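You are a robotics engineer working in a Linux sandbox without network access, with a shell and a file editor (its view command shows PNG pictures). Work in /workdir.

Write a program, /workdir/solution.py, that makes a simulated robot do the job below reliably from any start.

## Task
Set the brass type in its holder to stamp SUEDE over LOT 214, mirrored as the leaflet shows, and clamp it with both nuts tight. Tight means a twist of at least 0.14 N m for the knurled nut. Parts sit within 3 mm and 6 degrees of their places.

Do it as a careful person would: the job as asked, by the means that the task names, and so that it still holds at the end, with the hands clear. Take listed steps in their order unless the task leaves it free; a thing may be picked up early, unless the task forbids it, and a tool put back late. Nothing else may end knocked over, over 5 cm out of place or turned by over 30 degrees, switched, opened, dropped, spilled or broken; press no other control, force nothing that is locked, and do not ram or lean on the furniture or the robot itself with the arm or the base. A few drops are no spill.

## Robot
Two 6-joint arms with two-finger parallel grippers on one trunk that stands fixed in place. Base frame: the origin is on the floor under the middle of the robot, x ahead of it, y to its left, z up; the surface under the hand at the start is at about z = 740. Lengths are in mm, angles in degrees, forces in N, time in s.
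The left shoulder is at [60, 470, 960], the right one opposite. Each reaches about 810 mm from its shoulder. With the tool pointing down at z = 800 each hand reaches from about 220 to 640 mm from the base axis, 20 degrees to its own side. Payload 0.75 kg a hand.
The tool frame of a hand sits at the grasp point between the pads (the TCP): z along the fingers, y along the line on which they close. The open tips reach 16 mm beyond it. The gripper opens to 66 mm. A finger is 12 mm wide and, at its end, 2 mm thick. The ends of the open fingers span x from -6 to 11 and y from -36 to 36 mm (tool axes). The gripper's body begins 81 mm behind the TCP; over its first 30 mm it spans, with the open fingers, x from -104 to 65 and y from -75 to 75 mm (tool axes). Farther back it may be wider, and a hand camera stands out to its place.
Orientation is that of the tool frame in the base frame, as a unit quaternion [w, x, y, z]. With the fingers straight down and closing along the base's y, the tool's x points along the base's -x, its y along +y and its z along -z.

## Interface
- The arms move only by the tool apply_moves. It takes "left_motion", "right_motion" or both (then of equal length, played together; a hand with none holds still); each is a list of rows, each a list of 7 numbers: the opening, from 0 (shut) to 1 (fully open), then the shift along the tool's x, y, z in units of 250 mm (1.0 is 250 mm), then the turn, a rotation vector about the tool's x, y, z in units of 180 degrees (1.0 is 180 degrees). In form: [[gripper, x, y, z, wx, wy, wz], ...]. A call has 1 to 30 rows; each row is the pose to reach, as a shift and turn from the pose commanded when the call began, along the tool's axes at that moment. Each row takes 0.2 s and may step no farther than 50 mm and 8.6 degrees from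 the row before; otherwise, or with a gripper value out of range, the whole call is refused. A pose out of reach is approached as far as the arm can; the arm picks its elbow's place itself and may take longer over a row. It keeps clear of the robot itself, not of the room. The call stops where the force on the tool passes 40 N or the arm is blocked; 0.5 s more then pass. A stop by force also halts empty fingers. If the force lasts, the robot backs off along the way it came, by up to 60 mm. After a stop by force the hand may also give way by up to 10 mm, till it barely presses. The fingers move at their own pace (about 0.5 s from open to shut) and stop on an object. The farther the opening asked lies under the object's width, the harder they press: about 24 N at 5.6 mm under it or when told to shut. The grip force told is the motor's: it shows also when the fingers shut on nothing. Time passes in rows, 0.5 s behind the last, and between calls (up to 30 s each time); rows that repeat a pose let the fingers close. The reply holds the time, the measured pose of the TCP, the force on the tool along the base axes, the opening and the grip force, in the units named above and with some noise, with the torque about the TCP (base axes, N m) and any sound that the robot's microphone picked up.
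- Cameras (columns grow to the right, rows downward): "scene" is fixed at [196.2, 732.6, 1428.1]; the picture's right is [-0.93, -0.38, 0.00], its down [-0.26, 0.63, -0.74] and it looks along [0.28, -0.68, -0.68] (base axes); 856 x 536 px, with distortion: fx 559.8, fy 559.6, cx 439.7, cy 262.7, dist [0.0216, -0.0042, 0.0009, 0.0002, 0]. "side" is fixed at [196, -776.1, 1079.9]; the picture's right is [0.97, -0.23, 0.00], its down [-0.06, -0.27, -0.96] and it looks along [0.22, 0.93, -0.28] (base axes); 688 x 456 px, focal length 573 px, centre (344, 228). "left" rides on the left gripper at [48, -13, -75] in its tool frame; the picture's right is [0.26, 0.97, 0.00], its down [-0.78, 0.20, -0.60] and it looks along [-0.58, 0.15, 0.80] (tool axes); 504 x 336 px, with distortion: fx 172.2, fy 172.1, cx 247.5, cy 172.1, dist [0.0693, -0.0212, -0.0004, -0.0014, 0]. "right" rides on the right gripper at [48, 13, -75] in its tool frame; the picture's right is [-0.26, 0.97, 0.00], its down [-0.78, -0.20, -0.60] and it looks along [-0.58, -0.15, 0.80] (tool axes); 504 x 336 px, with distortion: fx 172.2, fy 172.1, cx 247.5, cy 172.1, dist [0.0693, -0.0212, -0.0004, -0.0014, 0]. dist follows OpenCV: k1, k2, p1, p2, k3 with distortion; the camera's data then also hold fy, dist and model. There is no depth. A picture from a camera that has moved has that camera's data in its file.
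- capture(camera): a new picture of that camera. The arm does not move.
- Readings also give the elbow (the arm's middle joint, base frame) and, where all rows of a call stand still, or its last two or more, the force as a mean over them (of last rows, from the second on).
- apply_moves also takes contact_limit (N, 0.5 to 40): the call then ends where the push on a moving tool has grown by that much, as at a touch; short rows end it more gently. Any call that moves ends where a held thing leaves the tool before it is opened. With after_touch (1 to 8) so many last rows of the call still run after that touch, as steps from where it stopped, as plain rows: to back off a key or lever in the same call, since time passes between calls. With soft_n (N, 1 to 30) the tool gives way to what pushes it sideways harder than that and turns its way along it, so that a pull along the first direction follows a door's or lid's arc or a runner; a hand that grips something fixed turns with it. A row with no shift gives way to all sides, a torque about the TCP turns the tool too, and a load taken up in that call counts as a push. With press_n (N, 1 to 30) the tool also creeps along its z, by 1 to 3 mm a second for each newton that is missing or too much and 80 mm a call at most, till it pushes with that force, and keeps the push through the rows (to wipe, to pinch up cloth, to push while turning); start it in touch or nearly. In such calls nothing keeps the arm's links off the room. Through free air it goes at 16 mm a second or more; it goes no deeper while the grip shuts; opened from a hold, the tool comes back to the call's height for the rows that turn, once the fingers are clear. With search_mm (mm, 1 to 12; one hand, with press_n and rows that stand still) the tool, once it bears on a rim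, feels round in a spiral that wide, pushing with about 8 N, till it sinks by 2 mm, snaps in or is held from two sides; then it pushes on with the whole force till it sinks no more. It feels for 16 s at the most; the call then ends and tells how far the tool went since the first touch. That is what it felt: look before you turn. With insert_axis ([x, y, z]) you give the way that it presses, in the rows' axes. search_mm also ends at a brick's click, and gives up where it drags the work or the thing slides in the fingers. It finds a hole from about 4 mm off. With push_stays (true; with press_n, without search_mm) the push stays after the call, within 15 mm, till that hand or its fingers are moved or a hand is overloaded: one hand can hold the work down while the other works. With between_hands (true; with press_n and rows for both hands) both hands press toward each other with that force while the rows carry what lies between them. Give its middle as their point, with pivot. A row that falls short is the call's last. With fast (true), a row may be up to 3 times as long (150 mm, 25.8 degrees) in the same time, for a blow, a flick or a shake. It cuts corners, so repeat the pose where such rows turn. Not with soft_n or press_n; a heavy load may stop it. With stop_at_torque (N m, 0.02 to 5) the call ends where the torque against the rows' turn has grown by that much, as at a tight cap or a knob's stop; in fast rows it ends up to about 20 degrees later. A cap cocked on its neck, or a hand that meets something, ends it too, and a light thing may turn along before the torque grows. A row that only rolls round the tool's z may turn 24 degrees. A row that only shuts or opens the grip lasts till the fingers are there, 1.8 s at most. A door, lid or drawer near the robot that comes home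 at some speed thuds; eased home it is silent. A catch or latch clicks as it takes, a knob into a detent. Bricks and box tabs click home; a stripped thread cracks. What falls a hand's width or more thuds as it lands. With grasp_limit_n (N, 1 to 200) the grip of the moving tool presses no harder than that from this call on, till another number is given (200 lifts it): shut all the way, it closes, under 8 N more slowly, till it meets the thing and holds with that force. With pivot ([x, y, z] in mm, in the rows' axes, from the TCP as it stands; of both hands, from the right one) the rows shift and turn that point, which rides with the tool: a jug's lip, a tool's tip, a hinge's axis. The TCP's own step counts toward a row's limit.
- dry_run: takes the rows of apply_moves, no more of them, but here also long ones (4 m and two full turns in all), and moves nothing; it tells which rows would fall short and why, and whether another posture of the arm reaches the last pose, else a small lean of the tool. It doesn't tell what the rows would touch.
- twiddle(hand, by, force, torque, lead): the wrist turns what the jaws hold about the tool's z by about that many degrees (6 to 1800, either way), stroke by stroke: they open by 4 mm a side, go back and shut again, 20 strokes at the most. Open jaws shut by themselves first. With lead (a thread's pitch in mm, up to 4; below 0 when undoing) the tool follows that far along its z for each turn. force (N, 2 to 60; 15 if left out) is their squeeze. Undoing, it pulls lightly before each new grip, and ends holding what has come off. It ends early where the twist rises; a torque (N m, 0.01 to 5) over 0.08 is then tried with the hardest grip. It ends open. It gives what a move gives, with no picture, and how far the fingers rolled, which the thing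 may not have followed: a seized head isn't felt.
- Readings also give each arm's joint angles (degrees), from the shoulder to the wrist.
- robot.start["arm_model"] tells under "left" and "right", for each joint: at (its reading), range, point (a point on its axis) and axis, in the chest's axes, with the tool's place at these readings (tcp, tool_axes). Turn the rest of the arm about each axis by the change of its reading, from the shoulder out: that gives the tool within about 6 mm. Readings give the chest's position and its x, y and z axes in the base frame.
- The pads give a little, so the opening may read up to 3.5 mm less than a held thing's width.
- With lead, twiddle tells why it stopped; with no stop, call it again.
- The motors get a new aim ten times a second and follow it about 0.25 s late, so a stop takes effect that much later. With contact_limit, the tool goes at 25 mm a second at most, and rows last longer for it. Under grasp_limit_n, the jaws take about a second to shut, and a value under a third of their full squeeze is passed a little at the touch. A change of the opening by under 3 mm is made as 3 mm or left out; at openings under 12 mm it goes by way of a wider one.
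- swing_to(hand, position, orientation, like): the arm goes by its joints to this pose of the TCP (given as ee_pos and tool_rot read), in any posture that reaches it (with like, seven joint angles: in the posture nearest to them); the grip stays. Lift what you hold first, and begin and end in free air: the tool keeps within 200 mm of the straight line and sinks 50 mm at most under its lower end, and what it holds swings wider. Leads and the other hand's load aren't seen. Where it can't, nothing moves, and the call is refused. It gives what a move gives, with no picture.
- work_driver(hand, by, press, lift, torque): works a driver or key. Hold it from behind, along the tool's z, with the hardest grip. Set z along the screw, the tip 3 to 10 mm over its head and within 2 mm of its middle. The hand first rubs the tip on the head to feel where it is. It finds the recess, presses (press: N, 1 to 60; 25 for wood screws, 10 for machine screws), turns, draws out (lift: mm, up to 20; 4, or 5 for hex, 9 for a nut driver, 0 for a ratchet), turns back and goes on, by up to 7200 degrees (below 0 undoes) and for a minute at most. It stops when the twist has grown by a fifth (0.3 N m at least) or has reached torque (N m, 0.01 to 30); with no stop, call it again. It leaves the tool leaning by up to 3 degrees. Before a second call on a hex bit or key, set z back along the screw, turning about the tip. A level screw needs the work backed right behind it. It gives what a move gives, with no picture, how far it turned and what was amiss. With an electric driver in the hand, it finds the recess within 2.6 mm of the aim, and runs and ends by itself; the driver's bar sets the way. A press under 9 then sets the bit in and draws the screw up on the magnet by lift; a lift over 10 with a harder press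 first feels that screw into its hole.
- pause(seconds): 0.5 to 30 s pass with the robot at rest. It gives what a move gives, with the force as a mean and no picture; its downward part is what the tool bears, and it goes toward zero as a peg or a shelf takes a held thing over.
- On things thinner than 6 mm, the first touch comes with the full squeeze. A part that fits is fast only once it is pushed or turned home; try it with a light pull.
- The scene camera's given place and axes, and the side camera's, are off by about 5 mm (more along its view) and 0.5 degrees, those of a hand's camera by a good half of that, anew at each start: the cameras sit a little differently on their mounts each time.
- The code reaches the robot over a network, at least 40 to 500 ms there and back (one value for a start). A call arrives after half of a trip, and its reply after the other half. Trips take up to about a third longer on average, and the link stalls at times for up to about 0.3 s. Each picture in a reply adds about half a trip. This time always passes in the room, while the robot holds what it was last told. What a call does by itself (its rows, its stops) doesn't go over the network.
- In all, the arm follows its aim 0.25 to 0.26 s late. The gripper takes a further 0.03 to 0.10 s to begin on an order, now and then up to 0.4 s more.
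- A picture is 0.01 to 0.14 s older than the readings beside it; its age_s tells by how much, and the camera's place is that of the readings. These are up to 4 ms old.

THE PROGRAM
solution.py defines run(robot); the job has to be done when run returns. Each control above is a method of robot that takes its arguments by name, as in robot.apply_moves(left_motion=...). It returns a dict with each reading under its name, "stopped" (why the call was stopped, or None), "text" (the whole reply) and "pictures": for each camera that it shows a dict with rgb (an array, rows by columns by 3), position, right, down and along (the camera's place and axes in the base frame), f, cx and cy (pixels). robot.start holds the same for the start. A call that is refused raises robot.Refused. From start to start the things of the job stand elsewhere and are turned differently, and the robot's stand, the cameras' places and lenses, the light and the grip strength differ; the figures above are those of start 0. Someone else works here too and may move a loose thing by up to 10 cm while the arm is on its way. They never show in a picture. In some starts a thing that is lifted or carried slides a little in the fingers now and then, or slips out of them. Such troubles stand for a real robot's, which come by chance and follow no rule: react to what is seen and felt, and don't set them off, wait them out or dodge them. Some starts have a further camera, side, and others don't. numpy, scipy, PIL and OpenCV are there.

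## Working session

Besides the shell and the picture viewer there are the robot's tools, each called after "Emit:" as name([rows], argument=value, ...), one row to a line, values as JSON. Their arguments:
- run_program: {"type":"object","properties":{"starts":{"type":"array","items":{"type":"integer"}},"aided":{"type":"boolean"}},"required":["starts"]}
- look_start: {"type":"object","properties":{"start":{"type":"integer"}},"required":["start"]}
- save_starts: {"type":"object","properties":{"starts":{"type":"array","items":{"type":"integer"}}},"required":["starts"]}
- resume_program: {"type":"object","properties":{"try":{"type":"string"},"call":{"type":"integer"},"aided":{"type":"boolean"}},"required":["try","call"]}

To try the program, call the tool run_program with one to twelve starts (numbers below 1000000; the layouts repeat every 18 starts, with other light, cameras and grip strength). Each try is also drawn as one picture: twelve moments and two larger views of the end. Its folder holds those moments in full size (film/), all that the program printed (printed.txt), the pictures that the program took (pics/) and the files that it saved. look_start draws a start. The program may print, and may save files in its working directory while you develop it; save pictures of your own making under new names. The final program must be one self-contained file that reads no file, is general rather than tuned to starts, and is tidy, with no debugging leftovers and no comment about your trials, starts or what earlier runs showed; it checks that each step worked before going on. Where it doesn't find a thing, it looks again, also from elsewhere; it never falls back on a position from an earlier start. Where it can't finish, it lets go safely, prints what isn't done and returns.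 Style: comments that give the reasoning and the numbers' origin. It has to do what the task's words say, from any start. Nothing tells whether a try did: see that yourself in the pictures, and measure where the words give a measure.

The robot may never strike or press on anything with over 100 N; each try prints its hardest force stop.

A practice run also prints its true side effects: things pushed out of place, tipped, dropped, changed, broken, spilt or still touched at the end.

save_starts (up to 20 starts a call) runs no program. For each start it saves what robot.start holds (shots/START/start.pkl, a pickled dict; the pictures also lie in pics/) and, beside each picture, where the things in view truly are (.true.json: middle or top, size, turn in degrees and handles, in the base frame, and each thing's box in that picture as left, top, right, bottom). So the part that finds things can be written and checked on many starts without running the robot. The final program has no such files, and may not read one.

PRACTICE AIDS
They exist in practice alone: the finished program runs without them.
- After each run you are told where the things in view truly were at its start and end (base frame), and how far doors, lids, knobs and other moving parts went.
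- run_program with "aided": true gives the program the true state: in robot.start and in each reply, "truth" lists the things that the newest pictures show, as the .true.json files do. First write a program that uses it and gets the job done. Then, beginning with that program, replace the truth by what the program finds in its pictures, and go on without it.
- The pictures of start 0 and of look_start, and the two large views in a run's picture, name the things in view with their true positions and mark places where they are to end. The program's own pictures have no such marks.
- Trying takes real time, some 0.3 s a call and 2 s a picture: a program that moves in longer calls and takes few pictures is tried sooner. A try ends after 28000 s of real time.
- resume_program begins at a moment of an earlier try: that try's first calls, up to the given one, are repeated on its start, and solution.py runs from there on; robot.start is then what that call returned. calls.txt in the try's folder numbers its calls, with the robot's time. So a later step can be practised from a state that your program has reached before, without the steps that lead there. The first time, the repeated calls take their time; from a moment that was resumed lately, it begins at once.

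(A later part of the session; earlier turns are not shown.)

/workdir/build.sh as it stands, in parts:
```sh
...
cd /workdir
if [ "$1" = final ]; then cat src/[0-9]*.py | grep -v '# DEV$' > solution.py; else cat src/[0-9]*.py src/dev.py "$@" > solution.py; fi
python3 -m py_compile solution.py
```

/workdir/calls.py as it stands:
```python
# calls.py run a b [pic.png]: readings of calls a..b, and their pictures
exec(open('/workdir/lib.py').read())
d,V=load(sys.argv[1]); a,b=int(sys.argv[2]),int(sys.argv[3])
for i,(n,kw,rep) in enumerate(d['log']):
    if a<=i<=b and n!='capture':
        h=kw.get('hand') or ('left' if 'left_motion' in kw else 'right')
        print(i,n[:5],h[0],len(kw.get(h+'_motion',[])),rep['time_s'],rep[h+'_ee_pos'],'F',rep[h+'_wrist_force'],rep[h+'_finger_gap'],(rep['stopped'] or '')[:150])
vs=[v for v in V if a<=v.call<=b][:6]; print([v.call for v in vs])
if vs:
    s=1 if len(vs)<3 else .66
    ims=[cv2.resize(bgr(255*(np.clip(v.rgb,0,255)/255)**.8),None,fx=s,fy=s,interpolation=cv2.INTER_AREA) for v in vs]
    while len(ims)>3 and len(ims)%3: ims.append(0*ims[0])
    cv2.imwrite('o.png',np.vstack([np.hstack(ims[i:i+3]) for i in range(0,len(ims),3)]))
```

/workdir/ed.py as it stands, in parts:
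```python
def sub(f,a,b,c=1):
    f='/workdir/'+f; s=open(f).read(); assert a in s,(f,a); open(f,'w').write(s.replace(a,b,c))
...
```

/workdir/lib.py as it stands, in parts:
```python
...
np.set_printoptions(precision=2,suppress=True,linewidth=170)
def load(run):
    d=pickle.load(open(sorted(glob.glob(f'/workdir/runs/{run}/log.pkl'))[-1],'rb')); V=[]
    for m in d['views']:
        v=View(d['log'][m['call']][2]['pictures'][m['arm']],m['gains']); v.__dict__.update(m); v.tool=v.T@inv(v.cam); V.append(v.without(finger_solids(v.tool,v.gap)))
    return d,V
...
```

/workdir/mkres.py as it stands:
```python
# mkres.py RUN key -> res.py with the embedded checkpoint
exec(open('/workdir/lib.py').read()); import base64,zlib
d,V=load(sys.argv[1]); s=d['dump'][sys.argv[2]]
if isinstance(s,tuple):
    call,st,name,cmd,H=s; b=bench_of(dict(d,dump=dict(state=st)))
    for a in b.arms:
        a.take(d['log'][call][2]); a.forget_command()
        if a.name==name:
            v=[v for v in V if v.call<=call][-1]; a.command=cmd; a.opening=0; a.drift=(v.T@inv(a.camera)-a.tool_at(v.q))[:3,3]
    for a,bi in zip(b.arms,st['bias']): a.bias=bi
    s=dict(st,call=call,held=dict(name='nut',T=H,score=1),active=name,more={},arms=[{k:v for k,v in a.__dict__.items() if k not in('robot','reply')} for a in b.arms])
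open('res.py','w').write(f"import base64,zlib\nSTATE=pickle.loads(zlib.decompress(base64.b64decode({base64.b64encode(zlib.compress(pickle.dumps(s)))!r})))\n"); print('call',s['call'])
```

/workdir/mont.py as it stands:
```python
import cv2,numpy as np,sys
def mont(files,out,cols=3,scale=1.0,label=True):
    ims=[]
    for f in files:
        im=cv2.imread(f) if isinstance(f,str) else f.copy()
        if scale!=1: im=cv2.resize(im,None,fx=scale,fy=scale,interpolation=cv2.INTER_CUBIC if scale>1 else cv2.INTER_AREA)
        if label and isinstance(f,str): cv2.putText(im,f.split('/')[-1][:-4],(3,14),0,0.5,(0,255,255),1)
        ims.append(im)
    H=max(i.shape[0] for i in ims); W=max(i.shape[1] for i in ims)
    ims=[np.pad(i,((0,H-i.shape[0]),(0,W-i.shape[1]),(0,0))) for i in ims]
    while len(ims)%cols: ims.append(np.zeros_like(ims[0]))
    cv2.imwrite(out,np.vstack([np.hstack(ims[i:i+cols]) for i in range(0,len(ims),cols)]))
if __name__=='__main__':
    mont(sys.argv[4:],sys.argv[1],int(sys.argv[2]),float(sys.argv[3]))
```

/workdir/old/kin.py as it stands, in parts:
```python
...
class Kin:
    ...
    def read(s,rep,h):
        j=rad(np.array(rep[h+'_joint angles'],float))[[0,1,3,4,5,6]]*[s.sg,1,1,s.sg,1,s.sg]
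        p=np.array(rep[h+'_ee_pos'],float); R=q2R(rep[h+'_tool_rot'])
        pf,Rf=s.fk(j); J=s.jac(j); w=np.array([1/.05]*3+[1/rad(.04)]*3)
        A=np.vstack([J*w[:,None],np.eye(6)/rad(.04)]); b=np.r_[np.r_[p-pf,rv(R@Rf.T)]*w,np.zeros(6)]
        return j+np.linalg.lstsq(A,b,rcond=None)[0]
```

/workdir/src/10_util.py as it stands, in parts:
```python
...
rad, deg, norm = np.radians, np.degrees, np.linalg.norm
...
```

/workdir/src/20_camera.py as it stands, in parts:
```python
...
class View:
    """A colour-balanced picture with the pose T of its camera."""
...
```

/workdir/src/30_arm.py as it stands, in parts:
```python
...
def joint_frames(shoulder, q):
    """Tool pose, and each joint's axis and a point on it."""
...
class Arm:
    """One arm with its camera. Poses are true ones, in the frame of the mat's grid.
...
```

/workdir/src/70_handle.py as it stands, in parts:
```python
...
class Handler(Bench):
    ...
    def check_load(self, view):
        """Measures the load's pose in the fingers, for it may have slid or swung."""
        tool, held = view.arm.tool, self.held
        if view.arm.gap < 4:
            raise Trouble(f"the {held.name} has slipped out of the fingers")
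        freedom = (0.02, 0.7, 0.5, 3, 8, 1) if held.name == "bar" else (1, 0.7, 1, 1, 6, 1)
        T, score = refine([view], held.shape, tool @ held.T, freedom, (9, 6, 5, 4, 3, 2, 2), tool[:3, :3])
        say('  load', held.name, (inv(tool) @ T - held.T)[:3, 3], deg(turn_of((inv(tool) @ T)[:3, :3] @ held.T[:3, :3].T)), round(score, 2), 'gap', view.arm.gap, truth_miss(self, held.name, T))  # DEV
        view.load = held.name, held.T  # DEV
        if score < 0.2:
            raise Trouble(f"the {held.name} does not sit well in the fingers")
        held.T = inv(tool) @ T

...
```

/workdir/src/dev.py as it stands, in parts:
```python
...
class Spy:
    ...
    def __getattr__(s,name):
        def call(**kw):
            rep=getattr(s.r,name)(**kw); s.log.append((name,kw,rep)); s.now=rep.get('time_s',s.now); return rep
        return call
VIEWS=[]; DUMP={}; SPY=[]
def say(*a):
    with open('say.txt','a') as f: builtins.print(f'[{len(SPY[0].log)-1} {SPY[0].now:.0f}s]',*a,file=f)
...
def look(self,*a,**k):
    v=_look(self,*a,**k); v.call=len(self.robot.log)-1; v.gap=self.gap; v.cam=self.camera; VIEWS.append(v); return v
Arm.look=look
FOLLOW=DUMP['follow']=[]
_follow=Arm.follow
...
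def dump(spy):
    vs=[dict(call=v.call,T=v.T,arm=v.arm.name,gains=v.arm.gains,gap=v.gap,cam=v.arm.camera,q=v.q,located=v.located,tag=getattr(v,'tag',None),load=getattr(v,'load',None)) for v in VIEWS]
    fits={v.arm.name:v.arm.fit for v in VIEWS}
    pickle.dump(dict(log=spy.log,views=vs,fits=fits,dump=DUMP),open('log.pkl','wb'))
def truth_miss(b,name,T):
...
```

```bash
cd /workdir && cat src/20_camera.py src/45_fit.py src/25_hand.py
```

```text
# ---------------------------------------------------------------- pictures

MAT_COLOUR = np.array([0.82, 1.0, 1.23])    # the blue mat's r : g : b under neutral light


def white_balance(rgb):
    """Gains that give the mat, the one large blue thing in view, its neutral colour."""
    c = cv2.GaussianBlur(rgb, (0, 0), 1.5).reshape(-1, 3) + 1.0
    c = c[(c[:, 2] > 1.08 * c[:, 0]) & (c[:, 2] > 1.03 * c[:, 1]) & (c[:, 2] > 50)]
    if len(c) < 500:
        return np.ones(3)
    blueness = c[:, 2] / c[:, 0]
    c = c[blueness > np.percentile(blueness, 40)]
    return MAT_COLOUR / np.median(c / c[:, 1:2], axis=0)


def is_mat(rgb):
    r, g, b = cv2.split(cv2.GaussianBlur(rgb, (0, 0), 1.5) + 4)
    return (b > 1.22 * r) & (b > 1.09 * g) & (g > 1.08 * r) & (b > 35) & (b < 1.55 * g)


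def ramp(value, none, full):
    return np.clip((value - none) / (full - none), 0, 1)


def colour_classes(rgb):
    """How much each pixel looks like each material (0 to 1); brightness counts from the mat's."""
    mat = is_mat(rgb)
    r, g, b = cv2.split(cv2.GaussianBlur(rgb, (0, 0), 0.6) + 6)
    light = r + g + b
    light /= np.median(light[mat]) if mat.sum() > 500 else 330
    yellow, tint = (g - b) / g, abs(b - r) / g
    gold = ramp(yellow, 0.3, 0.42) * ramp(r / g, 0.85, 0.95) * ramp(r / g, 1.7, 1.5)
    classes = dict(
        mat=mat, gold=gold, red=ramp(r / g, 1.5, 1.9), blue=ramp(b / g, 1.33, 1.45),
        brass=np.maximum(gold, ramp(light, 0.9, 0.7) * ramp(b / r, 1.15, 1.0)),
        black=ramp(light, 0.85, 0.6) * ramp(tint, 0.4, 0.25) * ramp(yellow, 0.2, 0.1),
        grey=ramp(light, 0.8, 1.1) * ramp(tint, 0.28, 0.16),
        wood=ramp(light, 0.9, 1.2) * ramp(yellow, 0.08, 0.14) * ramp(r / g, 1.03, 1.08))
    classes["steel"] = np.maximum(classes["black"], ramp(tint, 0.22, 0.14))     # black may gleam
    return {name: (255 * share).astype(np.uint8) for name, share in classes.items()}


def sample(image, uv):
    """The image's values at pixel positions of any shape (..., 2)."""
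    flat = uv.reshape(-1, 2).astype(np.float32)
    grid = np.resize(flat, (len(flat) // 1024 + 1, 1024, 2))    # remap limits the side lengths
    out = cv2.remap(image, grid, None, cv2.INTER_LINEAR, borderMode=cv2.BORDER_REPLICATE)
    return out.reshape(-1, *image.shape[2:])[:len(flat)].reshape(uv.shape[:-1] + image.shape[2:])


class View:
    """A colour-balanced picture with the pose T of its camera."""

    def __init__(self, picture, gains):
        self.rgb = (picture["rgb"] * gains).astype(np.float32)
        self.tone = np.sqrt(self.rgb)                               # evens out dark and bright edges
        self.classes = colour_classes(self.rgb)
        axes = np.array([picture["right"], picture["down"], picture["along"]], float).T
        self.T = pose(picture["position"], nearest_rotation(axes))
        self.f = np.array([picture["f"], picture.get("fy", picture["f"])], float)
        self.c = np.array([picture["cx"], picture["cy"]]) - 0.5     # to array indices
        self.dist = np.array(picture.get("dist", np.zeros(5)), float)
        self.clear = np.ones(self.rgb.shape[:2], np.float32)        # 0 where the fingers are

    @property
    def eye(self):
        return self.T[:3, 3]

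    def pixels(self, points):
        c = (np.asarray(points, float) - self.eye) @ self.T[:3, :3]
        z = np.maximum(c[..., 2], 1e-3)
        x, y = np.clip(c[..., 0] / z, -20, 20), np.clip(c[..., 1] / z, -20, 20)
        r2 = np.minimum(x * x + y * y, 3.4)     # the lens model folds back beyond the corners
        k1, k2, p1, p2, k3 = self.dist
        g = 1 + r2 * (k1 + r2 * (k2 + r2 * k3))
        u = x * g + 2 * p1 * x * y + p2 * (r2 + 2 * x * x)
        v = y * g + 2 * p2 * x * y + p1 * (r2 + 2 * y * y)
        return np.stack([u, v], -1) * self.f + self.c

    def rays(self, uv):
        """Directions of sight in the camera's own axes."""
        K = np.array([[self.f[0], 0, self.c[0]], [0, self.f[1], self.c[1]], [0, 0, 1]])
        xy = cv2.undistortPointsIter(np.asarray(uv, float).reshape(-1, 1, 2), K, self.dist,
                                     None, None, (cv2.TERM_CRITERIA_COUNT, 20, 0))
        return np.c_[xy[:, 0], np.ones(len(xy))]

    def sees(self, uv):
        height, width = self.clear.shape
        inside = (uv > 2).all(-1) & (uv[..., 0] < width - 3) & (uv[..., 1] < height - 3)
        return inside & (sample(self.clear, uv) > 0.99)

    def without(self, solids):
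        """The same view, less what the convex solids (each given by its corners) cover."""
        hidden = np.zeros(self.clear.shape, np.uint8)
        for corners in solids:
            corners = corners[(corners - self.eye) @ self.T[:3, 2] > 4]
            if len(corners) > 2:
                cv2.fillConvexPoly(hidden, cv2.convexHull(self.pixels(corners).astype(np.int32)), 1)
        view = copy.copy(self)
        view.clear = self.clear * (1 - cv2.dilate(hidden, np.ones((3, 3))))
        return view


def grid_ridges(view):
    """Sub-pixel points on the mat's light lines: position, normal and strength."""
    grey = np.log(view.rgb @ np.float32([0.4, 0.4, 0.2]) + 8)
    x, sigma = np.arange(-5.0, 6), 1.15
    bell = np.exp(-x * x / 2 / sigma ** 2)
    bell /= bell.sum()
    second = (x * x / sigma ** 4 - 1 / sigma ** 2) * bell
    kernels = bell, x / sigma ** 2 * bell, second - second.sum() * bell
    gx, gy, gxx, gyy, gxy = (cv2.sepFilter2D(grey, -1, kernels[i], kernels[j])
                             for i, j in ((1, 0), (0, 1), (2, 0), (0, 2), (1, 1)))
    mean, spread = (gxx + gyy) / 2, np.hypot((gxx - gyy) / 2, gxy)
    strength = np.maximum(spread - mean, 1e-6)
    keep = ndimage.minimum_filter(is_mat(view.rgb) & (view.clear > 0), 5, mode="constant")
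    a = 0.5 * np.arctan2(cv2.GaussianBlur(-2 * gxy * strength * keep, (0, 0), 1.2),
                         cv2.GaussianBlur((gyy - gxx) * strength * keep, (0, 0), 1.2))
    normal = np.stack([np.cos(a), np.sin(a)], -1)
    offset = normal * ((gx * normal[..., 0] + gy * normal[..., 1]) / strength)[..., None]
    keep &= (strength > 0.012) & (abs(offset) < 0.6).all(-1) & (abs(mean + spread) < 0.4 * strength)
    return np.argwhere(keep)[:, ::-1] + offset[keep], normal[keep], strength[keep]


def locate_on_grid(view, rough):
    """The camera's true pose from the mat's 10 mm grid, or None.

    Every fifth line is bolder, so x and y are known modulo 50 mm. With `rough`, view.T may be
    off by several degrees and 15 mm; else by about a degree and 3 mm.
    """
    uv, normal, strength = grid_ridges(view)
    if len(uv) < 400:
        return None
    R, height = view.T[:3, :3], view.eye[2] - MAT_Z
    ray = view.rays(uv)
    keep = (unit(ray) @ R[2] < -0.45) & (norm(ray[:, :2], axis=1) < 1.5)
    if keep.sum() < 400:
        return None
    uv, normal, strength, ray = uv[keep], normal[keep], strength[keep], ray[keep]
    across = view.rays(uv + normal)
    plane = unit(np.cross(ray, view.rays(uv + normal[:, ::-1] * [-1, 1])))

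    # Each line lies along x or y, which gives a first orientation and tells the two apart.
    for _ in range(25 if rough else 1):
        n = plane @ R.T
        along = (abs(n[:, 1]) < abs(n[:, 0])).astype(int)
        skew = n[np.arange(len(n)), along]
        if rough:
            J, w = np.cross(n, np.eye(3)[along]), strength ** 2 / (1 + (skew / 0.2) ** 2) ** 2
            R = turn(-np.linalg.solve((J.T * w) @ J + 1e-9 * np.eye(3), J.T @ (w * skew))) @ R
    axis, rows, straight = 1 - along, np.arange(len(uv)), abs(skew) < 0.25

    # Height and phase are the strongest 10 mm period in the patch that shows both families best.
    d = ray @ R.T
    slope, ground = d[rows, axis] / -d[:, 2], d[:, :2] / -d[:, 2:] * height
    w = straight * strength * unit(d)[:, 2] ** 2
    seeds = ground[::25]
    support = [np.exp(-((seeds[:, None] - ground[axis == a]) ** 2).sum(2) / 2450) @ w[axis == a]
               for a in (0, 1)]
    distance = norm(ground - seeds[np.argmax(np.minimum(*support))], axis=1)
    w = w * np.exp(-distance ** 2 / 3200)
    heights = height + np.linspace(-1, 1, 101) * (25 if rough else 5)
    waves = np.array([np.exp(0.2j * np.pi * np.outer(heights, slope[axis == a])) @ w[axis == a]
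                      for a in (0, 1)])
    best = np.argmax(abs(waves).sum(0))
    eye = np.r_[-np.angle(waves[:, best]) * 5 / np.pi, heights[best]]

    # Gauss-Newton on the distances to the nearest lines, growing outward from that patch.
    for radius, scale in ((40, 2), (40, 1.5), (50, 1), (65, 1), (80, 0.8), (100, 0.8), (130, 0.7),
                          (170, 0.6), (250, 0.5), (400, 0.5), (400, 0.4), (400, 0.4)):
        d, d_across = ray @ R.T, across @ R.T
        slope = d[rows, axis] / -d[:, 2]
        mm_per_px = abs(eye[2] * (d_across[rows, axis] / -d_across[:, 2] - slope)) + 1e-6
        place = eye[axis] + eye[2] * slope
        line = np.round(place / 10)
        miss = (place - 10 * line) / mm_per_px
        gradient = (np.eye(3)[axis] + slope[:, None] * Z) * eye[2] / -d[:, 2:]
        J = np.c_[axis == 0, axis == 1, slope, np.cross(d, gradient)] / mm_per_px[:, None]
        usable = straight & (mm_per_px < 2)
        w = usable * (distance < radius) * np.minimum(strength / np.median(strength), 2)
        w = w / (1 + (miss / scale) ** 2) ** 2
        H = (J.T * w) @ J + np.diag([1e-3] * 3 + [1e3] * 3)
        step = -np.linalg.solve(H, J.T @ (w * miss))
        eye, R = eye + step[:3], turn(step[3:]) @ R
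    fits = usable & (abs(miss) < 0.5)
    if (fits.sum() < 400 or strength[fits].sum() < 0.8 * strength[usable].sum()
            or 0.3 * np.sqrt(np.diag(np.linalg.inv(H))[:3]).max() > 0.3):
        return None
    if not rough:
        return pose(np.r_[view.eye[:2] + wrap(eye[:2] - view.eye[:2], 10), MAT_Z + eye[2]], R)
    for a in (0, 1):
        groups = [strength[fits & (axis == a) & (line % 5 == k)] for k in range(5)]
        bold = np.array([g.mean() if len(g) > 10 else 0 for g in groups])
        if bold.min() == 0 or bold.max() < 1.15 * np.sort(bold)[-2]:
            return None
        eye[a] -= 10 * np.argmax(bold)
    return pose(eye + MAT_Z * Z, R)



# ---------------------------------------------------------------- fitting shapes to pictures

def edge_offsets(view, shape, T, reach):
    """For each visible mark: how far the strongest nearby edge lies from it (px), how clear
    that edge is (0 to 1), the mark's place, and its pixel shift per mm of movement."""
    marks = shape.marks[~shape.hides(shape.marks[:, :3], apply(inv(T), view.eye))]
    points = apply(T, marks[:, :3])
    uv = view.pixels(points)
    keep = view.sees(uv)
    points, uv, marks = points[keep], uv[keep], marks[keep]
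    if len(points) < 4:
        return np.zeros(0), np.zeros(0), np.zeros((0, 3)), np.zeros((0, 3))
    shifts = (view.pixels(points[:, None] + 0.1 * np.eye(3)) - uv[:, None]) / 0.1
    along = unit(np.einsum("ni,nij->nj", marks[:, 3:] @ T[:3, :3].T, shifts))
    normal = along[:, ::-1] * [1, -1]
    steps = np.arange(-reach - 1.5, reach + 1.6, 0.5)
    line = uv[:, None] + steps[:, None] * normal[:, None]
    colour = sum(sample(view.tone, line + k * along[:, None]) for k in (-1, 0, 1)) / 3
    contrast = norm(colour[:, 4:] - colour[:, :-4], axis=-1) * view.sees(line[:, 2:-2])
    steps, middle = steps[3:-3], contrast[:, 1:-1]
    peaks = middle * (middle >= contrast[:, :-2]) * (middle >= contrast[:, 2:])
    best = np.argmax(peaks * np.exp(-(steps / reach) ** 2), axis=1)
    rows = np.arange(len(best))
    before, top, after = (contrast[rows, best + k] for k in range(3))
    offset = steps[best] + 0.25 * (before - after) / np.minimum(before - 2 * top + after, -1e-6)
    clarity = peaks[rows, best] ** 2 / (peaks[rows, best] ** 2 + 2.0 ** 2)
    return offset.clip(-reach, reach), clarity, points, np.einsum("nij,nj->ni", shifts, normal)


# How far a pose may be off: mm along three axes, then degrees about them.
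FLAT, LOOSE = (4, 4, 0.1, 0.1, 0.1, 12), (4, 4, 3, 12, 12, 12)


def refine(views, shape, T, freedom, reaches=(6, 5, 4, 3, 2, 2), axes=None):
    """Moves a shape onto the edges in the views; returns its pose and how well they match.

    `freedom` counts in the shape's own axes unless others are given.
    """
    start, R = T, T[:3, :3] if axes is None else axes
    spread = np.maximum(np.r_[freedom[:3], rad(freedom[3:])], 1e-5)
    for reach in reaches:
        offset, clarity, points, gain = map(np.concatenate, zip(
            *(edge_offsets(view, shape, T, reach) for view in views)))
        if len(offset) < 10:
            return start, 0.0
        J = np.c_[gain @ R, np.cross(points - T[:3, 3], gain) @ R]
        moved = np.r_[(T - start)[:3, 3] @ R, turn_of(T[:3, :3] @ start[:3, :3].T) @ R]
        step = np.zeros(6)
        for _ in range(3):
            w = clarity / (1 + ((offset - J @ step) / (0.4 * reach)) ** 2) ** 2
            step = np.linalg.solve((J.T * w) @ J + np.diag(spread ** -2),
                                   J.T @ (w * offset) - moved / spread ** 2)
        T = pose(T[:3, 3] + R @ step[:3], turn(R @ step[3:]) @ T[:3, :3])
    return T, np.mean(clarity * np.exp(-(offset - J @ step) ** 2 / 1.5))


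# ---------------------------------------------------------------- the hand's shape

TIP = 16.0          # the fingertips lie this far beyond the TCP
PAD_X = 2.0         # and the middle of their 10 mm width this far along the tool's x


def finger_points(gap, heights, across=4):
    """Points on both fingers (side, height over the tip, ...), as the hand cameras show them.

    A finger is a wedge that grows wider and thicker from its tip; its inner face leans outward.
    """
    d = np.asarray(heights, float)[:, None, None]
    x = PAD_X + np.linspace(-1, 1, across)[:, None] * (5.3 + 0.29 * d)
    y = gap / 2 + np.concatenate([0.075 * d, np.minimum(2 + 0.42 * d, 31)], -1)
    points = np.stack(np.broadcast_arrays(x, y, TIP - d), -1).reshape(len(d), -1, 3)
    return np.array([points, points * [1, -1, 1]])


def finger_solids(tool, gap):
    slices = apply(tool, finger_points(gap, np.r_[-0.7, 4:82:4], 6))
    return [np.vstack(pair) for finger in slices for pair in zip(finger, finger[1:])]


def box_points(x0, x1, y0, y1, z0, z1, spacing=14):
    """Points on a box's lower face and up its corners."""
    x, y, z = (np.linspace(a, b, int((b - a) / spacing) + 2) for a, b in ((x0, x1), (y0, y1), (z0, z1)))
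    return np.array([p for p in itertools.product(x, y, z)
                     if p[2] == z1 or (p[0] in (x0, x1) and p[1] in (y0, y1))])


# Rail, motor, camera and wrist, as the other hand's camera shows them.
PALM = np.vstack([box_points(-40, 28, -80, 80, -112, -67), box_points(-106, -38, -28, 28, -135, -81),
                  box_points(26, 65, -28, 28, -95, -60), box_points(-40, 40, -40, 40, -230, -112, 40)])
PALM_CORNERS = PALM[ConvexHull(PALM).vertices]


def hand_points(gap):
    """Points on the hand, and how much more room than the fingertips each should be given."""
    fingers = finger_points(gap, [0, 2, 4, 6, 8, 10, 12, 15, 18, 22, 27, 33, 40, 48, 58, 70]).reshape(-1, 3)
    points = np.vstack([fingers, PALM])
    return points, np.clip((-10 - points[:, 2]) / 10, 0, 6)
```

```bash
cd /workdir && ls runs/036_start1/pics | sed -n 9,16p; python3 - <<'EOF'
import pickle,numpy as np
from PIL import Image
d=pickle.load(open('runs/036_start1/log.pkl','rb'))
print([(i,n,list(r.get('pictures',{}))) for i,(n,k,r) in enumerate(d['log'][:8])])
cap=[i for i,(n,k,r) in enumerate(d['log']) if n=='capture']
import glob
fs=sorted(glob.glob('runs/036_start1/pics/*.png'))[4:]
print(len(cap),len(fs),fs[-1],cap[-1])
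r=d['log'][cap[3]][2]; p=list(r['pictures'].values())[0]
print(abs(np.array(Image.open(fs[3])).astype(int)-p['rgb']).max(), r.keys())
EOF
```

```text
006_left.json
006_left.png
009_left.json
009_left.png
011_left.json
011_left.png
014_left.json
014_left.png
[(0, 'start', ['scene', 'right', 'left', 'side']), (1, 'swing_to', []), (2, 'swing_to', []), (3, 'apply_moves', []), (4, 'apply_moves', []), (5, 'capture', ['left']), (6, 'apply_moves', []), (7, 'capture', ['left'])]
86 86 runs/036_start1/pics/380_left.png 330
0 dict_keys(['stopped', 'text', 'taken', 'truth', 'pictures'])
```

```bash
cd /workdir && cat ed.py && python3 - <<'EOF'
from ed import *
sub('src/dev.py',"rep=getattr(s.r,name)(**kw); s.log.append((name,kw,rep)); s.now=rep.get('time_s',s.now); return rep",
"""rep=getattr(s.r,name)(**kw); slim=dict(rep,pictures={c:{k:v for k,v in p.items() if k!='rgb'} for c,p in rep.get('pictures',{}).items()})
            s.log.append((name,kw,slim)); s.now=rep.get('time_s',s.now); return rep""")
sub('src/dev.py',"v.call=len(self.robot.log)-1; v.gap=self.gap; v.cam=self.camera; VIEWS.append(v); return v",
"v.meta=dict(call=len(self.robot.log)-1,T=v.T,arm=self.name,gains=self.gains,gap=self.gap,cam=self.camera,q=v.q,located=v.located); VIEWS.append(v.meta); return v")
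sub('src/dev.py',"""    vs=[dict(call=v.call,T=v.T,arm=v.arm.name,gains=v.arm.gains,gap=v.gap,cam=v.arm.camera,q=v.q,located=v.located,tag=getattr(v,'tag',None),load=getattr(v,'load',None)) for v in VIEWS]
    fits={v.arm.name:v.arm.fit for v in VIEWS}
    pickle.dump(dict(log=spy.log,views=vs,fits=fits,dump=DUMP),open('log.pkl','wb'))""",
"""    import resource
    say('END cpu',round(time.process_time()),'MB',resource.getrusage(0).ru_maxrss//1024)
    pickle.dump(dict(log=spy.log,views=VIEWS,dump=DUMP),open('log.pkl','wb'))""")
sub('src/dev.py',"FOLLOW=DUMP['follow']=[]","""_place=Arm.place
def place(self,v):
    _place(self,v)
    if hasattr(v,'meta'): v.meta.update(T=v.T,cam=self.camera)
Arm.place=place
FOLLOW=DUMP['follow']=[]""")
sub('src/70_handle.py',"view.load = held.name, held.T  # DEV","view.meta['load'] = held.name, held.T  # DEV")
sub('lib.py',"""def load(run):
    d=pickle.load(open(sorted(glob.glob(f'/workdir/runs/{run}/log.pkl'))[-1],'rb')); V=[]
    for m in d['views']:
        v=View(d['log'][m['call']][2]['pictures'][m['arm']],m['gains']);""","""def load(run,a=0,b=1e9):
    f=sorted(glob.glob(f'/workdir/runs/{run}/log.pkl'))[-1]; d=pickle.load(open(f,'rb')); V=[]
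    caps=[i for i,l in enumerate(d['log']) if l[0]=='capture']
    files=sorted(glob.glob(f[:-7]+'pics/*.png'),key=lambda s:int(s.split('/')[-1].split('_')[0])); files=dict(zip(caps[::-1],files[::-1]))
    for m in d['views']:
        if not a<=m['call']<=b: continue
        p=d['log'][m['call']][2]['pictures'][m['arm']]
        v=View(p if 'rgb' in p else dict(p,rgb=cv2.imread(files[m['call']])[...,::-1]),m['gains']);""")
sub('calls.py',"d,V=load(sys.argv[1]); a,b=int(sys.argv[2]),int(sys.argv[3])","a,b=int(sys.argv[2]),int(sys.argv[3]); d,V=load(sys.argv[1],a,b)")
sub('mkres.py',"d,V=load(sys.argv[1]);","d,V=load(sys.argv[1],0,0);")
EOF
cut -c1-200 runs/036_start2/say.txt | sed -n 1,62p
```

```text
def sub(f,a,b,c=1):
    f='/workdir/'+f; s=open(f).read(); assert a in s,(f,a); open(f,'w').write(s.replace(a,b,c))
def cut(f,a,b,new):
    """replace from marker a up to (not including) marker b (None = end)"""
    f='/workdir/'+f; s=open(f).read(); i=s.index(a); j=len(s) if b is None else s.index(b,i); open(f,'w').write(s[:i]+new+s[j:])
[0 0s] STEP finding the parts
[72 185s] STEP setting the type
[72 185s] PIECE S
[74 190s]   confirm S [-0.07 -0.17 -0.  ] 0.95 True true[-0.1  -0.36  0.02] yaw 0 tilt 0/0
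[76 196s]   grasp S left lean 8 width 16.0 gap 15.1 final True [-1.06 -0.63 -1.05]
[80 206s]   load S [-0.97 -0.04  0.05] [-0.   -0.71 -0.17] 0.6 gap 15.1 true[-0.29 -0.31  0.27] yaw 0 tilt 1/0
[80 206s]   holder [-0.04 -0.11] -0.11 0.73 [True]
[82 210s]   load S [-0.1   0.08  0.41] [ 0.14  2.09 -0.19] 0.64 gap 15.1 true[ 0.33 -0.45  0.14] yaw 1 tilt 2/1
[82 210s]   holder [-0.01 -0.08] 0.02 0.71 [True]
[95 244s]   over [-3.01  1.12  9.32] down [-0.69  0.48  5.31]
[97 247s]   load S [ 0.1  -0.21 -0.13] [ 0.48 -1.23 -0.16] 0.61 gap 15.1 true[ 0.04 -0.11  0.17] yaw 0 tilt 1/1
[97 247s]   holder [-0.04 -0.09] 0.03 0.72 [True]
[108 276s]   over [-3.38  1.08  9.22] down [-3.71  0.2   0.61]
[109 279s]   slid [-0.45  0.55  0.35]
[113 284s]   holder [0.06 0.16] 0.02 0.74 [True]
[113 284s]   seated S [-0.15 -0.32  0.55] 3.4 -2.0 0.68 0.94 1
[113 284s] PIECE U
[115 289s]   confirm U [-0.05 -0.09  0.  ] 0.96 True true[ 0.17 -1.04 -0.01] yaw 0 tilt 0/0
[117 294s]   grasp U left lean 0 width 16.0 gap 15.1 final True [-0.06 -0.97 -0.83]
[120 301s]   load U [ 0.08 -0.33 -0.32] [ 1.01 -1.17 -0.01] 0.6 gap 15.1 true[-0.18 -0.35  0.44] yaw -0 tilt 2/0
[120 301s]   holder [ 0.05 -0.09] 0.0 0.73 [True]
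[122 304s]   load U [ 0.02  0.1  -0.27] [-0.59 -0.13  0.25] 0.63 gap 15.1 true[-0.77 -0.26  1.21] yaw -1 tilt 1/2
[122 304s]   holder [-0.06 -0.33] 0.0 0.69 [True]
[126 316s]   over [-2.84 -0.15 10.43] down [-1.74  0.03  4.93]
[128 318s]   load U [ 0.1   0.01 -0.16] [-0.05 -0.13  0.17] 0.63 gap 15.1 true[0.05 0.35 0.7 ] yaw -0 tilt 0/1
[128 318s]   holder [0.02 0.22] 0.0 0.7 [True]
[141 353s] TROUBLE the left arm does not settle
[158 384s]   confirm U [-0.12 -0.1   0.  ] 0.96 True true[ 0.02 -1.05 -0.02] yaw 0 tilt 0/0
[163 400s]   grasp U left lean 0 width 16.0 gap 15.1 final True [-0.34  0.73 -0.07]
[166 407s]   load U [-0.06 -0.23 -0.35] [ 0.68 -1.09  0.01] 0.57 gap 15.1 true[0.02 0.19 0.55] yaw -0 tilt 1/0
[166 407s]   holder [0.01 0.1 ] 0.01 0.73 [True]
[168 412s]   load U [ 0.1   0.01 -0.15] [-0.15  0.15  0.36] 0.63 gap 15.1 true[-0.13 -0.24  0.98] yaw -1 tilt 0/1
[168 412s]   holder [-0.   -0.03] -0.0 0.7 [True]
[181 450s]   over [-2.99  0.96 11.86] down [-2.45 -0.55  2.32]
[182 452s]   slid [-0.36  0.28  2.19]
[186 459s]   holder [0.04 0.05] 0.04 0.72 [True]
[186 459s]   seated U [ 0.25 -0.36  0.65] 3.1 -0.5 0.68 0.96 1
[186 459s] PIECE E
[188 464s]   confirm E [-0.18  0.07  0.01] 0.96 True true[ 0.39 -0.37  0.  ] yaw -0 tilt 0/0
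[192 476s]   grasp E left lean 0 width 16.0 gap 15.1 final True [-0.26 -0.11  0.12]
[195 483s]   load E [-0.01 -0.06  0.32] [ 0.34  1.27 -0.12] 0.65 gap 15.1 true[-0.31 -0.54 -0.24] yaw 0 tilt 1/0
[195 483s]   holder [0.02 0.5 ] -0.0 0.72 [True]
[197 487s]   load E [ 0.05 -0.02  0.04] [-0.01  0.51 -0.04] 0.61 gap 15.1 true[-0.31 -0.19 -0.02] yaw -0 tilt 0/2
[197 487s]   holder [-0.04 -0.04] 0.06 0.69 [True]
[204 508s]   over [-2.75  0.58  8.69] down [-1.66  0.06  1.07]
[205 510s]   slid [0.39 0.47 0.68]
[209 516s]   holder [0.04 0.01] -0.02 0.72 [True]
[209 516s]   seated E [ 0.8  -0.37  0.64] 2.9 0.7 0.64 0.95 1
[209 516s] PIECE D
[212 556s]   confirm D [ 0.06 -0.06  0.01] 0.96 True true[-0.38 -0.22 -0.01] yaw 0 tilt 0/0
[215 566s]   grasp D left lean 0 width 16.0 gap 15.1 final True [-0.16 -0.89  0.22]
[218 572s]   load D [-0.39 -0.02 -0.17] [-0.07  0.32  0.11] 0.69 gap 15.1 true[-0.45 -1.19  0.02] yaw -0 tilt 0/0
[218 572s]   holder [ 0.08 -0.51] -0.03 0.64 [True]
[220 576s]   load D [-0.76  0.05 -0.16] [-0.31 -5.76  0.26] 0.68 gap 15.1 true[-0.07 -0.46  1.03] yaw -0 tilt 6/0
[220 576s]   holder [-0.09  0.21] 0.14 0.57 [True]
[230 606s]   over [-2.49 -0.07  9.94] down [-2.15  0.46  1.54]
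[231 608s]   slid [-1.44  0.4   1.55]
[235 614s]   holder [ 0.15 -0.16] -0.12 0.68 [True]
[235 614s]   seated D [0.26 0.73 0.7 ] 2.4 0.5 0.73 0.97 1
[235 614s] PIECE E
[239 630s]   confirm type [ 0.19 -0.09  0.04] 0.54 True true[ 0.02 -0.03 -0.33] yaw -2 tilt 99/99
[245 648s]   grasp type right lean 28 width 19.0 gap 18.7 final False [ 0.73  0.69 -0.49]
```

```bash
cd /workdir && cat > fol.py <<'EOF'
exec(open('/workdir/lib.py').read())
a,b=int(sys.argv[2]),int(sys.argv[3]); d,V=load(sys.argv[1],0,0)
for f in d['dump']['follow']:
    if a<=f['call']<=b:
        rep=d['log'][f['call']][2]; h=f['arm']
        T=joint_frames(f['shoulder'],f['q'])[0]; G=joint_frames(f['shoulder'],f['path'][-1])[0]
        print(f['call'],h[0],len(f['path']),'F' if f['free'] else 'c','miss',deg(f['q']-f['path'][-1]),'run',np.round(deg(f['path'][-1]-f['path'][max(-3,-len(f['path']))]),1),'tcp',np.round((T-G)[:3,3],1),'F',np.round(rep[h+'_wrist_force']))
print('q',deg(f['q']))
EOF
python3 fol.py 036_start2 80 141 | cut -c1-170
```

```text
81 l 6 F miss [-0.24 -0.27  0.37  0.23 -0.32 -0.22] run [-0.4  1.8 -2.4  1.4  1.8 -1. ] tcp [-1.3 -1.1  0.8] F [  9. -10.  -1.]
83 l 5 F miss [ 0.19 -0.29  0.64  0.04 -0.21  0.12] run [-0.4  1.6 -2.2  1.5  1.8 -1.1] tcp [ 0.5  2.7 -0.5] F [-6.  6. -2.]
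84 l 5 F miss [ 0.03  0.28 -0.62  0.23  0.35 -0.18] run [-0.4  1.6 -2.2  1.5  1.8 -1.1] tcp [ 1.5 -0.1  0.2] F [ 10. -11.  -1.]
85 l 5 F miss [ 0.08  0.2  -0.43  0.    0.13 -0.1 ] run [-0.4  1.6 -2.2  1.5  1.8 -1.1] tcp [ 1.4 -0.3  0.2] F [ 6. -8. -1.]
86 l 5 F miss [-0.13 -0.21 -0.46 -0.19  0.44  0.03] run [-0.4  1.6 -2.2  1.5  1.8 -1.1] tcp [-0.6 -2.4  4.5] F [-13.  13.  -1.]
87 l 5 F miss [ 0.12 -0.16  0.1  -0.16  0.25  0.14] run [-0.4  1.6 -2.2  1.5  1.8 -1.1] tcp [-0.   1.1  1. ] F [-6.  6. -2.]
88 l 5 F miss [-0.17  0.08 -0.12 -0.    0.1  -0.22] run [-0.4  1.6 -2.2  1.5  1.8 -1.1] tcp [-1.3 -1.1 -0.3] F [-6.  7. -2.]
89 l 5 F miss [ 0.07  0.3   0.26  0.04 -0.45  0.47] run [-0.4  1.6 -2.2  1.5  1.8 -1.1] tcp [ 0.2  1.1 -4.4] F [ 10. -12.  -3.]
90 l 5 F miss [ 0.17 -0.11  0.35 -0.01 -0.13  0.12] run [-0.4  1.6 -2.2  1.5  1.8 -1.1] tcp [ 0.7  1.8 -0.7] F [-3.  3. -2.]
91 l 5 F miss [ 0.01 -0.42  0.17  0.06  0.24 -0.01] run [-0.4  1.6 -2.2  1.5  1.8 -1.1] tcp [-0.2  0.6  3.2] F [-4.  5. -1.]
92 l 5 F miss [-0.29 -0.03  0.27  0.12 -0.23  0.02] run [-0.4  1.6 -2.2  1.5  1.8 -1.1] tcp [-2.3 -1.3 -1.1] F [ 11. -13.  -1.]
93 l 5 F miss [-0.16  0.04 -0.2   0.06  0.07 -0.19] run [-0.4  1.6 -2.2  1.5  1.8 -1.1] tcp [-0.7 -1.4  0.6] F [-4.  5. -1.]
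94 l 5 F miss [ 0.1   0.24 -0.35 -0.05  0.13 -0.07] run [-0.4  1.6 -2.2  1.5  1.8 -1.1] tcp [ 1.   0.1 -0.7] F [-11.  12.  -2.]
95 l 5 c miss [-0.11 -0.45 -0.44  0.02  0.48 -0.33] run [-0.   0.3  0.2 -0.  -0.6  0.1] tcp [ 0.4 -2.2  6.8] F [-14.  15.   2.]
96 l 6 F miss [ 0.01  0.19  0.34  0.05 -0.37 -0.2 ] run [-0.4  1.7 -2.2  1.5  1.7 -1.1] tcp [-0.4  0.9 -3.7] F [ 11. -13.  -2.]
98 l 5 F miss [-0.09 -0.72  1.25 -0.04 -0.46  0.14] run [-0.4  1.7 -2.3  1.4  1.9 -1. ] tcp [-2.5  1.3  0.8] F [-5.  5. -2.]
99 l 5 F miss [-0.11  0.31  0.01  0.09 -0.27 -0.08] run [-0.4  1.7 -2.3  1.4  1.9 -1. ] tcp [-0.6 -0.4 -3.2] F [ 11. -12.  -1.]
100 l 5 F miss [ 0.12 -0.12  0.01 -0.14  0.09  0.02] run [-0.4  1.7 -2.3  1.4  1.9 -1. ] tcp [0.6 0.5 1.2] F [-2.  3. -2.]
101 l 5 F miss [-0.01  0.21 -0.72 -0.11  0.24 -0.08] run [-0.4  1.7 -2.3  1.4  1.9 -1. ] tcp [ 1.1 -1.9  1.7] F [ 8. -9. -0.]
102 l 5 F miss [-0.07 -0.33 -0.21 -0.07  0.59  0.04] run [-0.4  1.7 -2.3  1.4  1.9 -1. ] tcp [-0.8 -0.6  4.3] F [-13.  13.  -2.]
103 l 5 F miss [ 0.24 -0.18 -0.25  0.09  0.31  0.03] run [-0.4  1.7 -2.3  1.4  1.9 -1. ] tcp [2.6 1.3 3. ] F [-12.  13.  -2.]
104 l 5 F miss [-0.02 -0.43  0.19 -0.18  0.15 -0.1 ] run [-0.4  1.7 -2.3  1.4  1.9 -1. ] tcp [-0.8 -0.4  3.4] F [-13.  13.  -1.]
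105 l 5 F miss [ 0.04  0.2   0.18  0.02 -0.23 -0.08] run [-0.4  1.7 -2.3  1.4  1.9 -1. ] tcp [-0.   0.9 -3. ] F [ 5. -5. -2.]
106 l 5 F miss [-0.16  0.21 -0.1   0.02 -0.31 -0.23] run [-0.4  1.7 -2.3  1.4  1.9 -1. ] tcp [-0.5 -1.7 -1.5] F [ 11. -13.  -0.]
107 l 5 F miss [ 0.03  0.09 -0.02  0.07 -0.02 -0.11] run [-0.4  1.7 -2.3  1.4  1.9 -1. ] tcp [ 0.4  0.4 -0.8] F [-6.  8. -2.]
108 l 5 c miss [ 0.06 -0.21 -0.01 -0.13  0.45  0.17] run [-0.   0.4  0.1 -0.  -0.5  0.1] tcp [-0.5  0.6  2.1] F [-12.  13.  -0.]
109 l 3 c miss [ 0.11  0.27 -0.53 -0.07  1.37 -0.23] run [-0.2  1.  -2.   0.2  0.8 -0.4] tcp [-1.4  2.6 -0.4] F [-24.  26.  -1.]
110 l 1 c miss [ 0.   -0.01 -0.14 -0.02  0.23 -0.15] run [0. 0. 0. 0. 0. 0.] tcp [-0.1  0.   0.7] F [-5.  6.  0.]
112 l 4 c miss [ 0.09  0.16 -0.25  0.09  0.01 -0.01] run [ 0.1 -1.7  0.3  0.   1.4 -0. ] tcp [ 1.4  0.3 -0.3] F [ 13. -14.  -5.]
114 l 12 F miss [ 0.14  0.37  0.05 -0.13 -0.54  0.32] run [ 1.2 -3.6  6.7  0.4 -2.5 -3. ] tcp [ 0.7  0.2 -2.2] F [-1. -0. -4.]
116 l 8 F miss [-0.13  0.08 -0.1  -0.12  0.28 -0.19] run [-0.2  1.9  0.4  0.5 -2.7 -0.6] tcp [-0.9 -0.6 -0.2] F [-2.  2. -3.]
118 l 5 F miss [ 0.    0.05 -0.3   0.18  0.32 -0.1 ] run [ 0.  -3.2 -0.7  0.   3.9 -0. ] tcp [ 1.  -0.2  0.7] F [ 0. -1. -3.]
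119 l 13 F miss [ 0.   -0.47  0.58 -0.02 -0.2   0.2 ] run [-1.2  3.6 -6.6 -0.   3.   2.6] tcp [-0.5  0.6  1.7] F [-13.  14.  -3.]
121 l 6 F miss [ 0.11  0.81 -1.21  0.06  0.52  0.41] run [ 0.5  1.8 -2.2 -1.4  1.5  0.9] tcp [ 2.1 -0.4 -2.1] F [ 6. -7. -2.]
123 l 5 F miss [ 0.02  0.49 -0.9  -0.04  0.46 -0.16] run [ 0.5  1.7 -2.3 -1.4  1.7  0.9] tcp [ 0.9 -0.9 -0.3] F [-9. 11. -2.]
124 l 5 F miss [-0.01  0.16 -0.03 -0.04 -0.02 -0.13] run [ 0.5  1.7 -2.3 -1.4  1.7  0.9] tcp [-0.3  0.  -1.5] F [ 3. -4. -3.]
125 l 5 F miss [-0.01 -0.07  0.06 -0.05 -0.01 -0.08] run [ 0.5  1.7 -2.3 -1.4  1.7  0.9] tcp [-0.2 -0.2  0.4] F [  9. -10.  -2.]
126 l 5 c miss [-0.07 -0.61 -0.06 -0.02  0.37 -0.  ] run [ 0.   0.4  0.1  0.  -0.5  0. ] tcp [-0.1 -1.2  6.5] F [-16.  18.  -0.]
127 l 6 F miss [-0.06  0.03 -0.23  0.12  0.22  0.07] run [ 0.5  1.8 -2.2 -1.4  1.6  0.9] tcp [-0.  -0.3  0.8] F [ 5. -7. -2.]
129 l 5 F miss [-0.03 -0.37  0.93  0.01 -0.41  0.06] run [ 0.5  1.8 -2.3 -1.4  1.7  0.9] tcp [-1.5  1.2 -0.9] F [ 10. -11.  -4.]
130 l 5 F miss [-0.07 -0.34 -0.28  0.    0.24 -0.01] run [ 0.5  1.8 -2.3 -1.4  1.7  0.9] tcp [ 0.4 -1.6  4.9] F [-13.  15.  -2.]
131 l 5 F miss [ 0.12  0.3  -0.5   0.03  0.19  0.18] run [ 0.5  1.8 -2.3 -1.4  1.7  0.9] tcp [ 1.5  0.3 -0.5] F [-10.  11.  -2.]
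132 l 5 F miss [-0.08  0.35 -0.11  0.13  0.03 -0.12] run [ 0.5  1.8 -2.3 -1.4  1.7  0.9] tcp [-0.7  0.3 -3. ] F [ 10. -12.  -2.]
133 l 5 F miss [ 0.02  0.17  0.06 -0.23 -0.24  0.3 ] run [ 0.5  1.8 -2.3 -1.4  1.7  0.9] tcp [-0.4 -0.4 -2. ] F [ 13. -18.   1.]
134 l 5 F miss [ 0.11 -0.24  0.01 -0.08  0.15  0.06] run [ 0.5  1.8 -2.3 -1.4  1.7  0.9] tcp [0.7 0.5 2.4] F [-6.  7. -1.]
135 l 5 F miss [ 0.1   0.06 -0.61  0.1   0.34 -0.02] run [ 0.5  1.8 -2.3 -1.4  1.7  0.9] tcp [ 2.  -0.2  2.5] F [ 8. -8. -0.]
136 l 5 F miss [ 0.01  0.07  0.22  0.09 -0.07  0.02] run [ 0.5  1.8 -2.3 -1.4  1.7  0.9] tcp [-0.4  1.  -1.8] F [ 10. -12.  -1.]
137 l 5 F miss [-0.1  -0.26 -0.36 -0.05  0.4  -0.07] run [ 0.5  1.8 -2.3 -1.4  1.7  0.9] tcp [-0.2 -1.6  4.5] F [-13.  14.  -1.]
138 l 5 F miss [ 0.1   0.07 -0.28 -0.06  0.04  0.31] run [ 0.5  1.8 -2.3 -1.4  1.7  0.9] tcp [ 1.2 -0.3  0.7] F [-13.  15.  -1.]
139 l 5 F miss [ 0.01 -0.36  1.13  0.03 -0.66 -0.1 ] run [ 0.5  1.8 -2.3 -1.4  1.7  0.9] tcp [-1.2  1.7 -2.1] F [ 4. -3. -1.]
140 l 5 F miss [-0.03  0.25  0.07 -0.   -0.01 -0.25] run [ 0.5  1.8 -2.3 -1.4  1.7  0.9] tcp [-0.9  0.6 -2.8] F [ 10. -10.  -2.]
141 l 5 F miss [-0.01 -0.15  0.88  0.12 -0.57 -0.03] run [ 0.5  1.8 -2.3 -1.4  1.7  0.9] tcp [-0.9  1.6 -2.9] F [ 13. -14.  -2.]
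q [ 21.41 -17.88 134.33  -2.46  60.33  23.33]
```

```bash
cd /workdir && cat > m40.py <<'EOF'
exec(open('/workdir/lib.py').read())
rows=[]
for run in sys.argv[1:]:
    d,V=load(run,0,0); F=d['dump']['follow']
    for p,f in zip(F,F[1:]):
        if f['free'] and p['free'] and f['call']==p['call']+1 and abs(f['path'][-1]-p['path'][-1]).max()<1e-6:
            T=joint_frames(f['shoulder'],f['q'])[0]; G=joint_frames(f['shoulder'],f['path'][-1])[0]
            rows.append((run,deg(f['q'][2]),deg(f['q']-f['path'][-1]),(T-G)[:3,3]))
for run in sys.argv[1:]:
    for lo,hi in ((0,35),(35,42),(42,50),(50,60),(60,80),(80,180)):
        r=[x for x in rows if x[0]==run and lo<=x[1]<hi]
        if len(r)>2: print(run,lo,hi,len(r),'joint rms',np.sqrt(np.mean([x[2]**2 for x in r],0)),'tcp',np.sqrt(np.mean([x[3]**2 for x in r],0)))
EOF
python3 m40.py 035_start7 035_start4 036_start1 036_start2 036_start5
```

```text
035_start7 50 60 10 joint rms [0.04 0.17 0.24 0.11 0.23 0.1 ] tcp [0.76 0.46 1.76]
035_start7 60 80 18 joint rms [0.1  0.12 0.15 0.1  0.16 0.22] tcp [0.66 0.71 0.79]
035_start7 80 180 29 joint rms [0.1  0.14 0.15 0.13 0.15 0.24] tcp [0.59 0.48 0.68]
035_start4 60 80 5 joint rms [0.04 0.07 0.11 0.07 0.19 0.06] tcp [0.24 0.24 0.37]
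035_start4 80 180 33 joint rms [0.06 0.1  0.15 0.14 0.16 0.19] tcp [0.55 0.55 0.5 ]
036_start1 35 42 10 joint rms [0.11 0.39 0.89 0.09 0.45 0.16] tcp [1.51 1.35 2.33]
036_start1 50 60 8 joint rms [0.07 0.27 0.44 0.13 0.36 0.12] tcp [1.24 0.67 2.39]
036_start1 60 80 11 joint rms [0.08 0.13 0.23 0.06 0.26 0.13] tcp [0.71 0.77 1.25]
036_start1 80 180 24 joint rms [0.09 0.15 0.24 0.1  0.2  0.15] tcp [0.69 0.85 0.95]
036_start2 42 50 27 joint rms [0.07 0.25 0.4  0.09 0.25 0.17] tcp [0.87 0.9  2.53]
036_start2 50 60 40 joint rms [0.12 0.6  0.37 0.12 0.27 0.17] tcp [2.03 1.67 6.26]
036_start2 60 80 51 joint rms [0.11 0.45 0.28 0.12 0.21 0.15] tcp [1.55 0.81 4.01]
036_start2 80 180 97 joint rms [0.11 0.5  0.26 0.33 0.21 0.36] tcp [1.73 1.66 5.02]
036_start5 0 35 58 joint rms [0.1  0.41 0.73 0.12 0.48 0.15] tcp [1.1  1.45 4.43]
036_start5 35 42 17 joint rms [0.12 0.82 0.53 0.29 0.35 0.19] tcp [ 1.67  3.73 10.52]
036_start5 42 50 18 joint rms [0.08 0.23 0.36 0.15 0.27 0.21] tcp [0.72 0.68 1.96]
036_start5 50 60 5 joint rms [0.04 0.23 0.31 0.13 0.19 0.2 ] tcp [0.54 0.38 1.55]
036_start5 60 80 26 joint rms [0.24 0.69 0.26 0.15 0.25 0.19] tcp [3.41 1.18 7.75]
```

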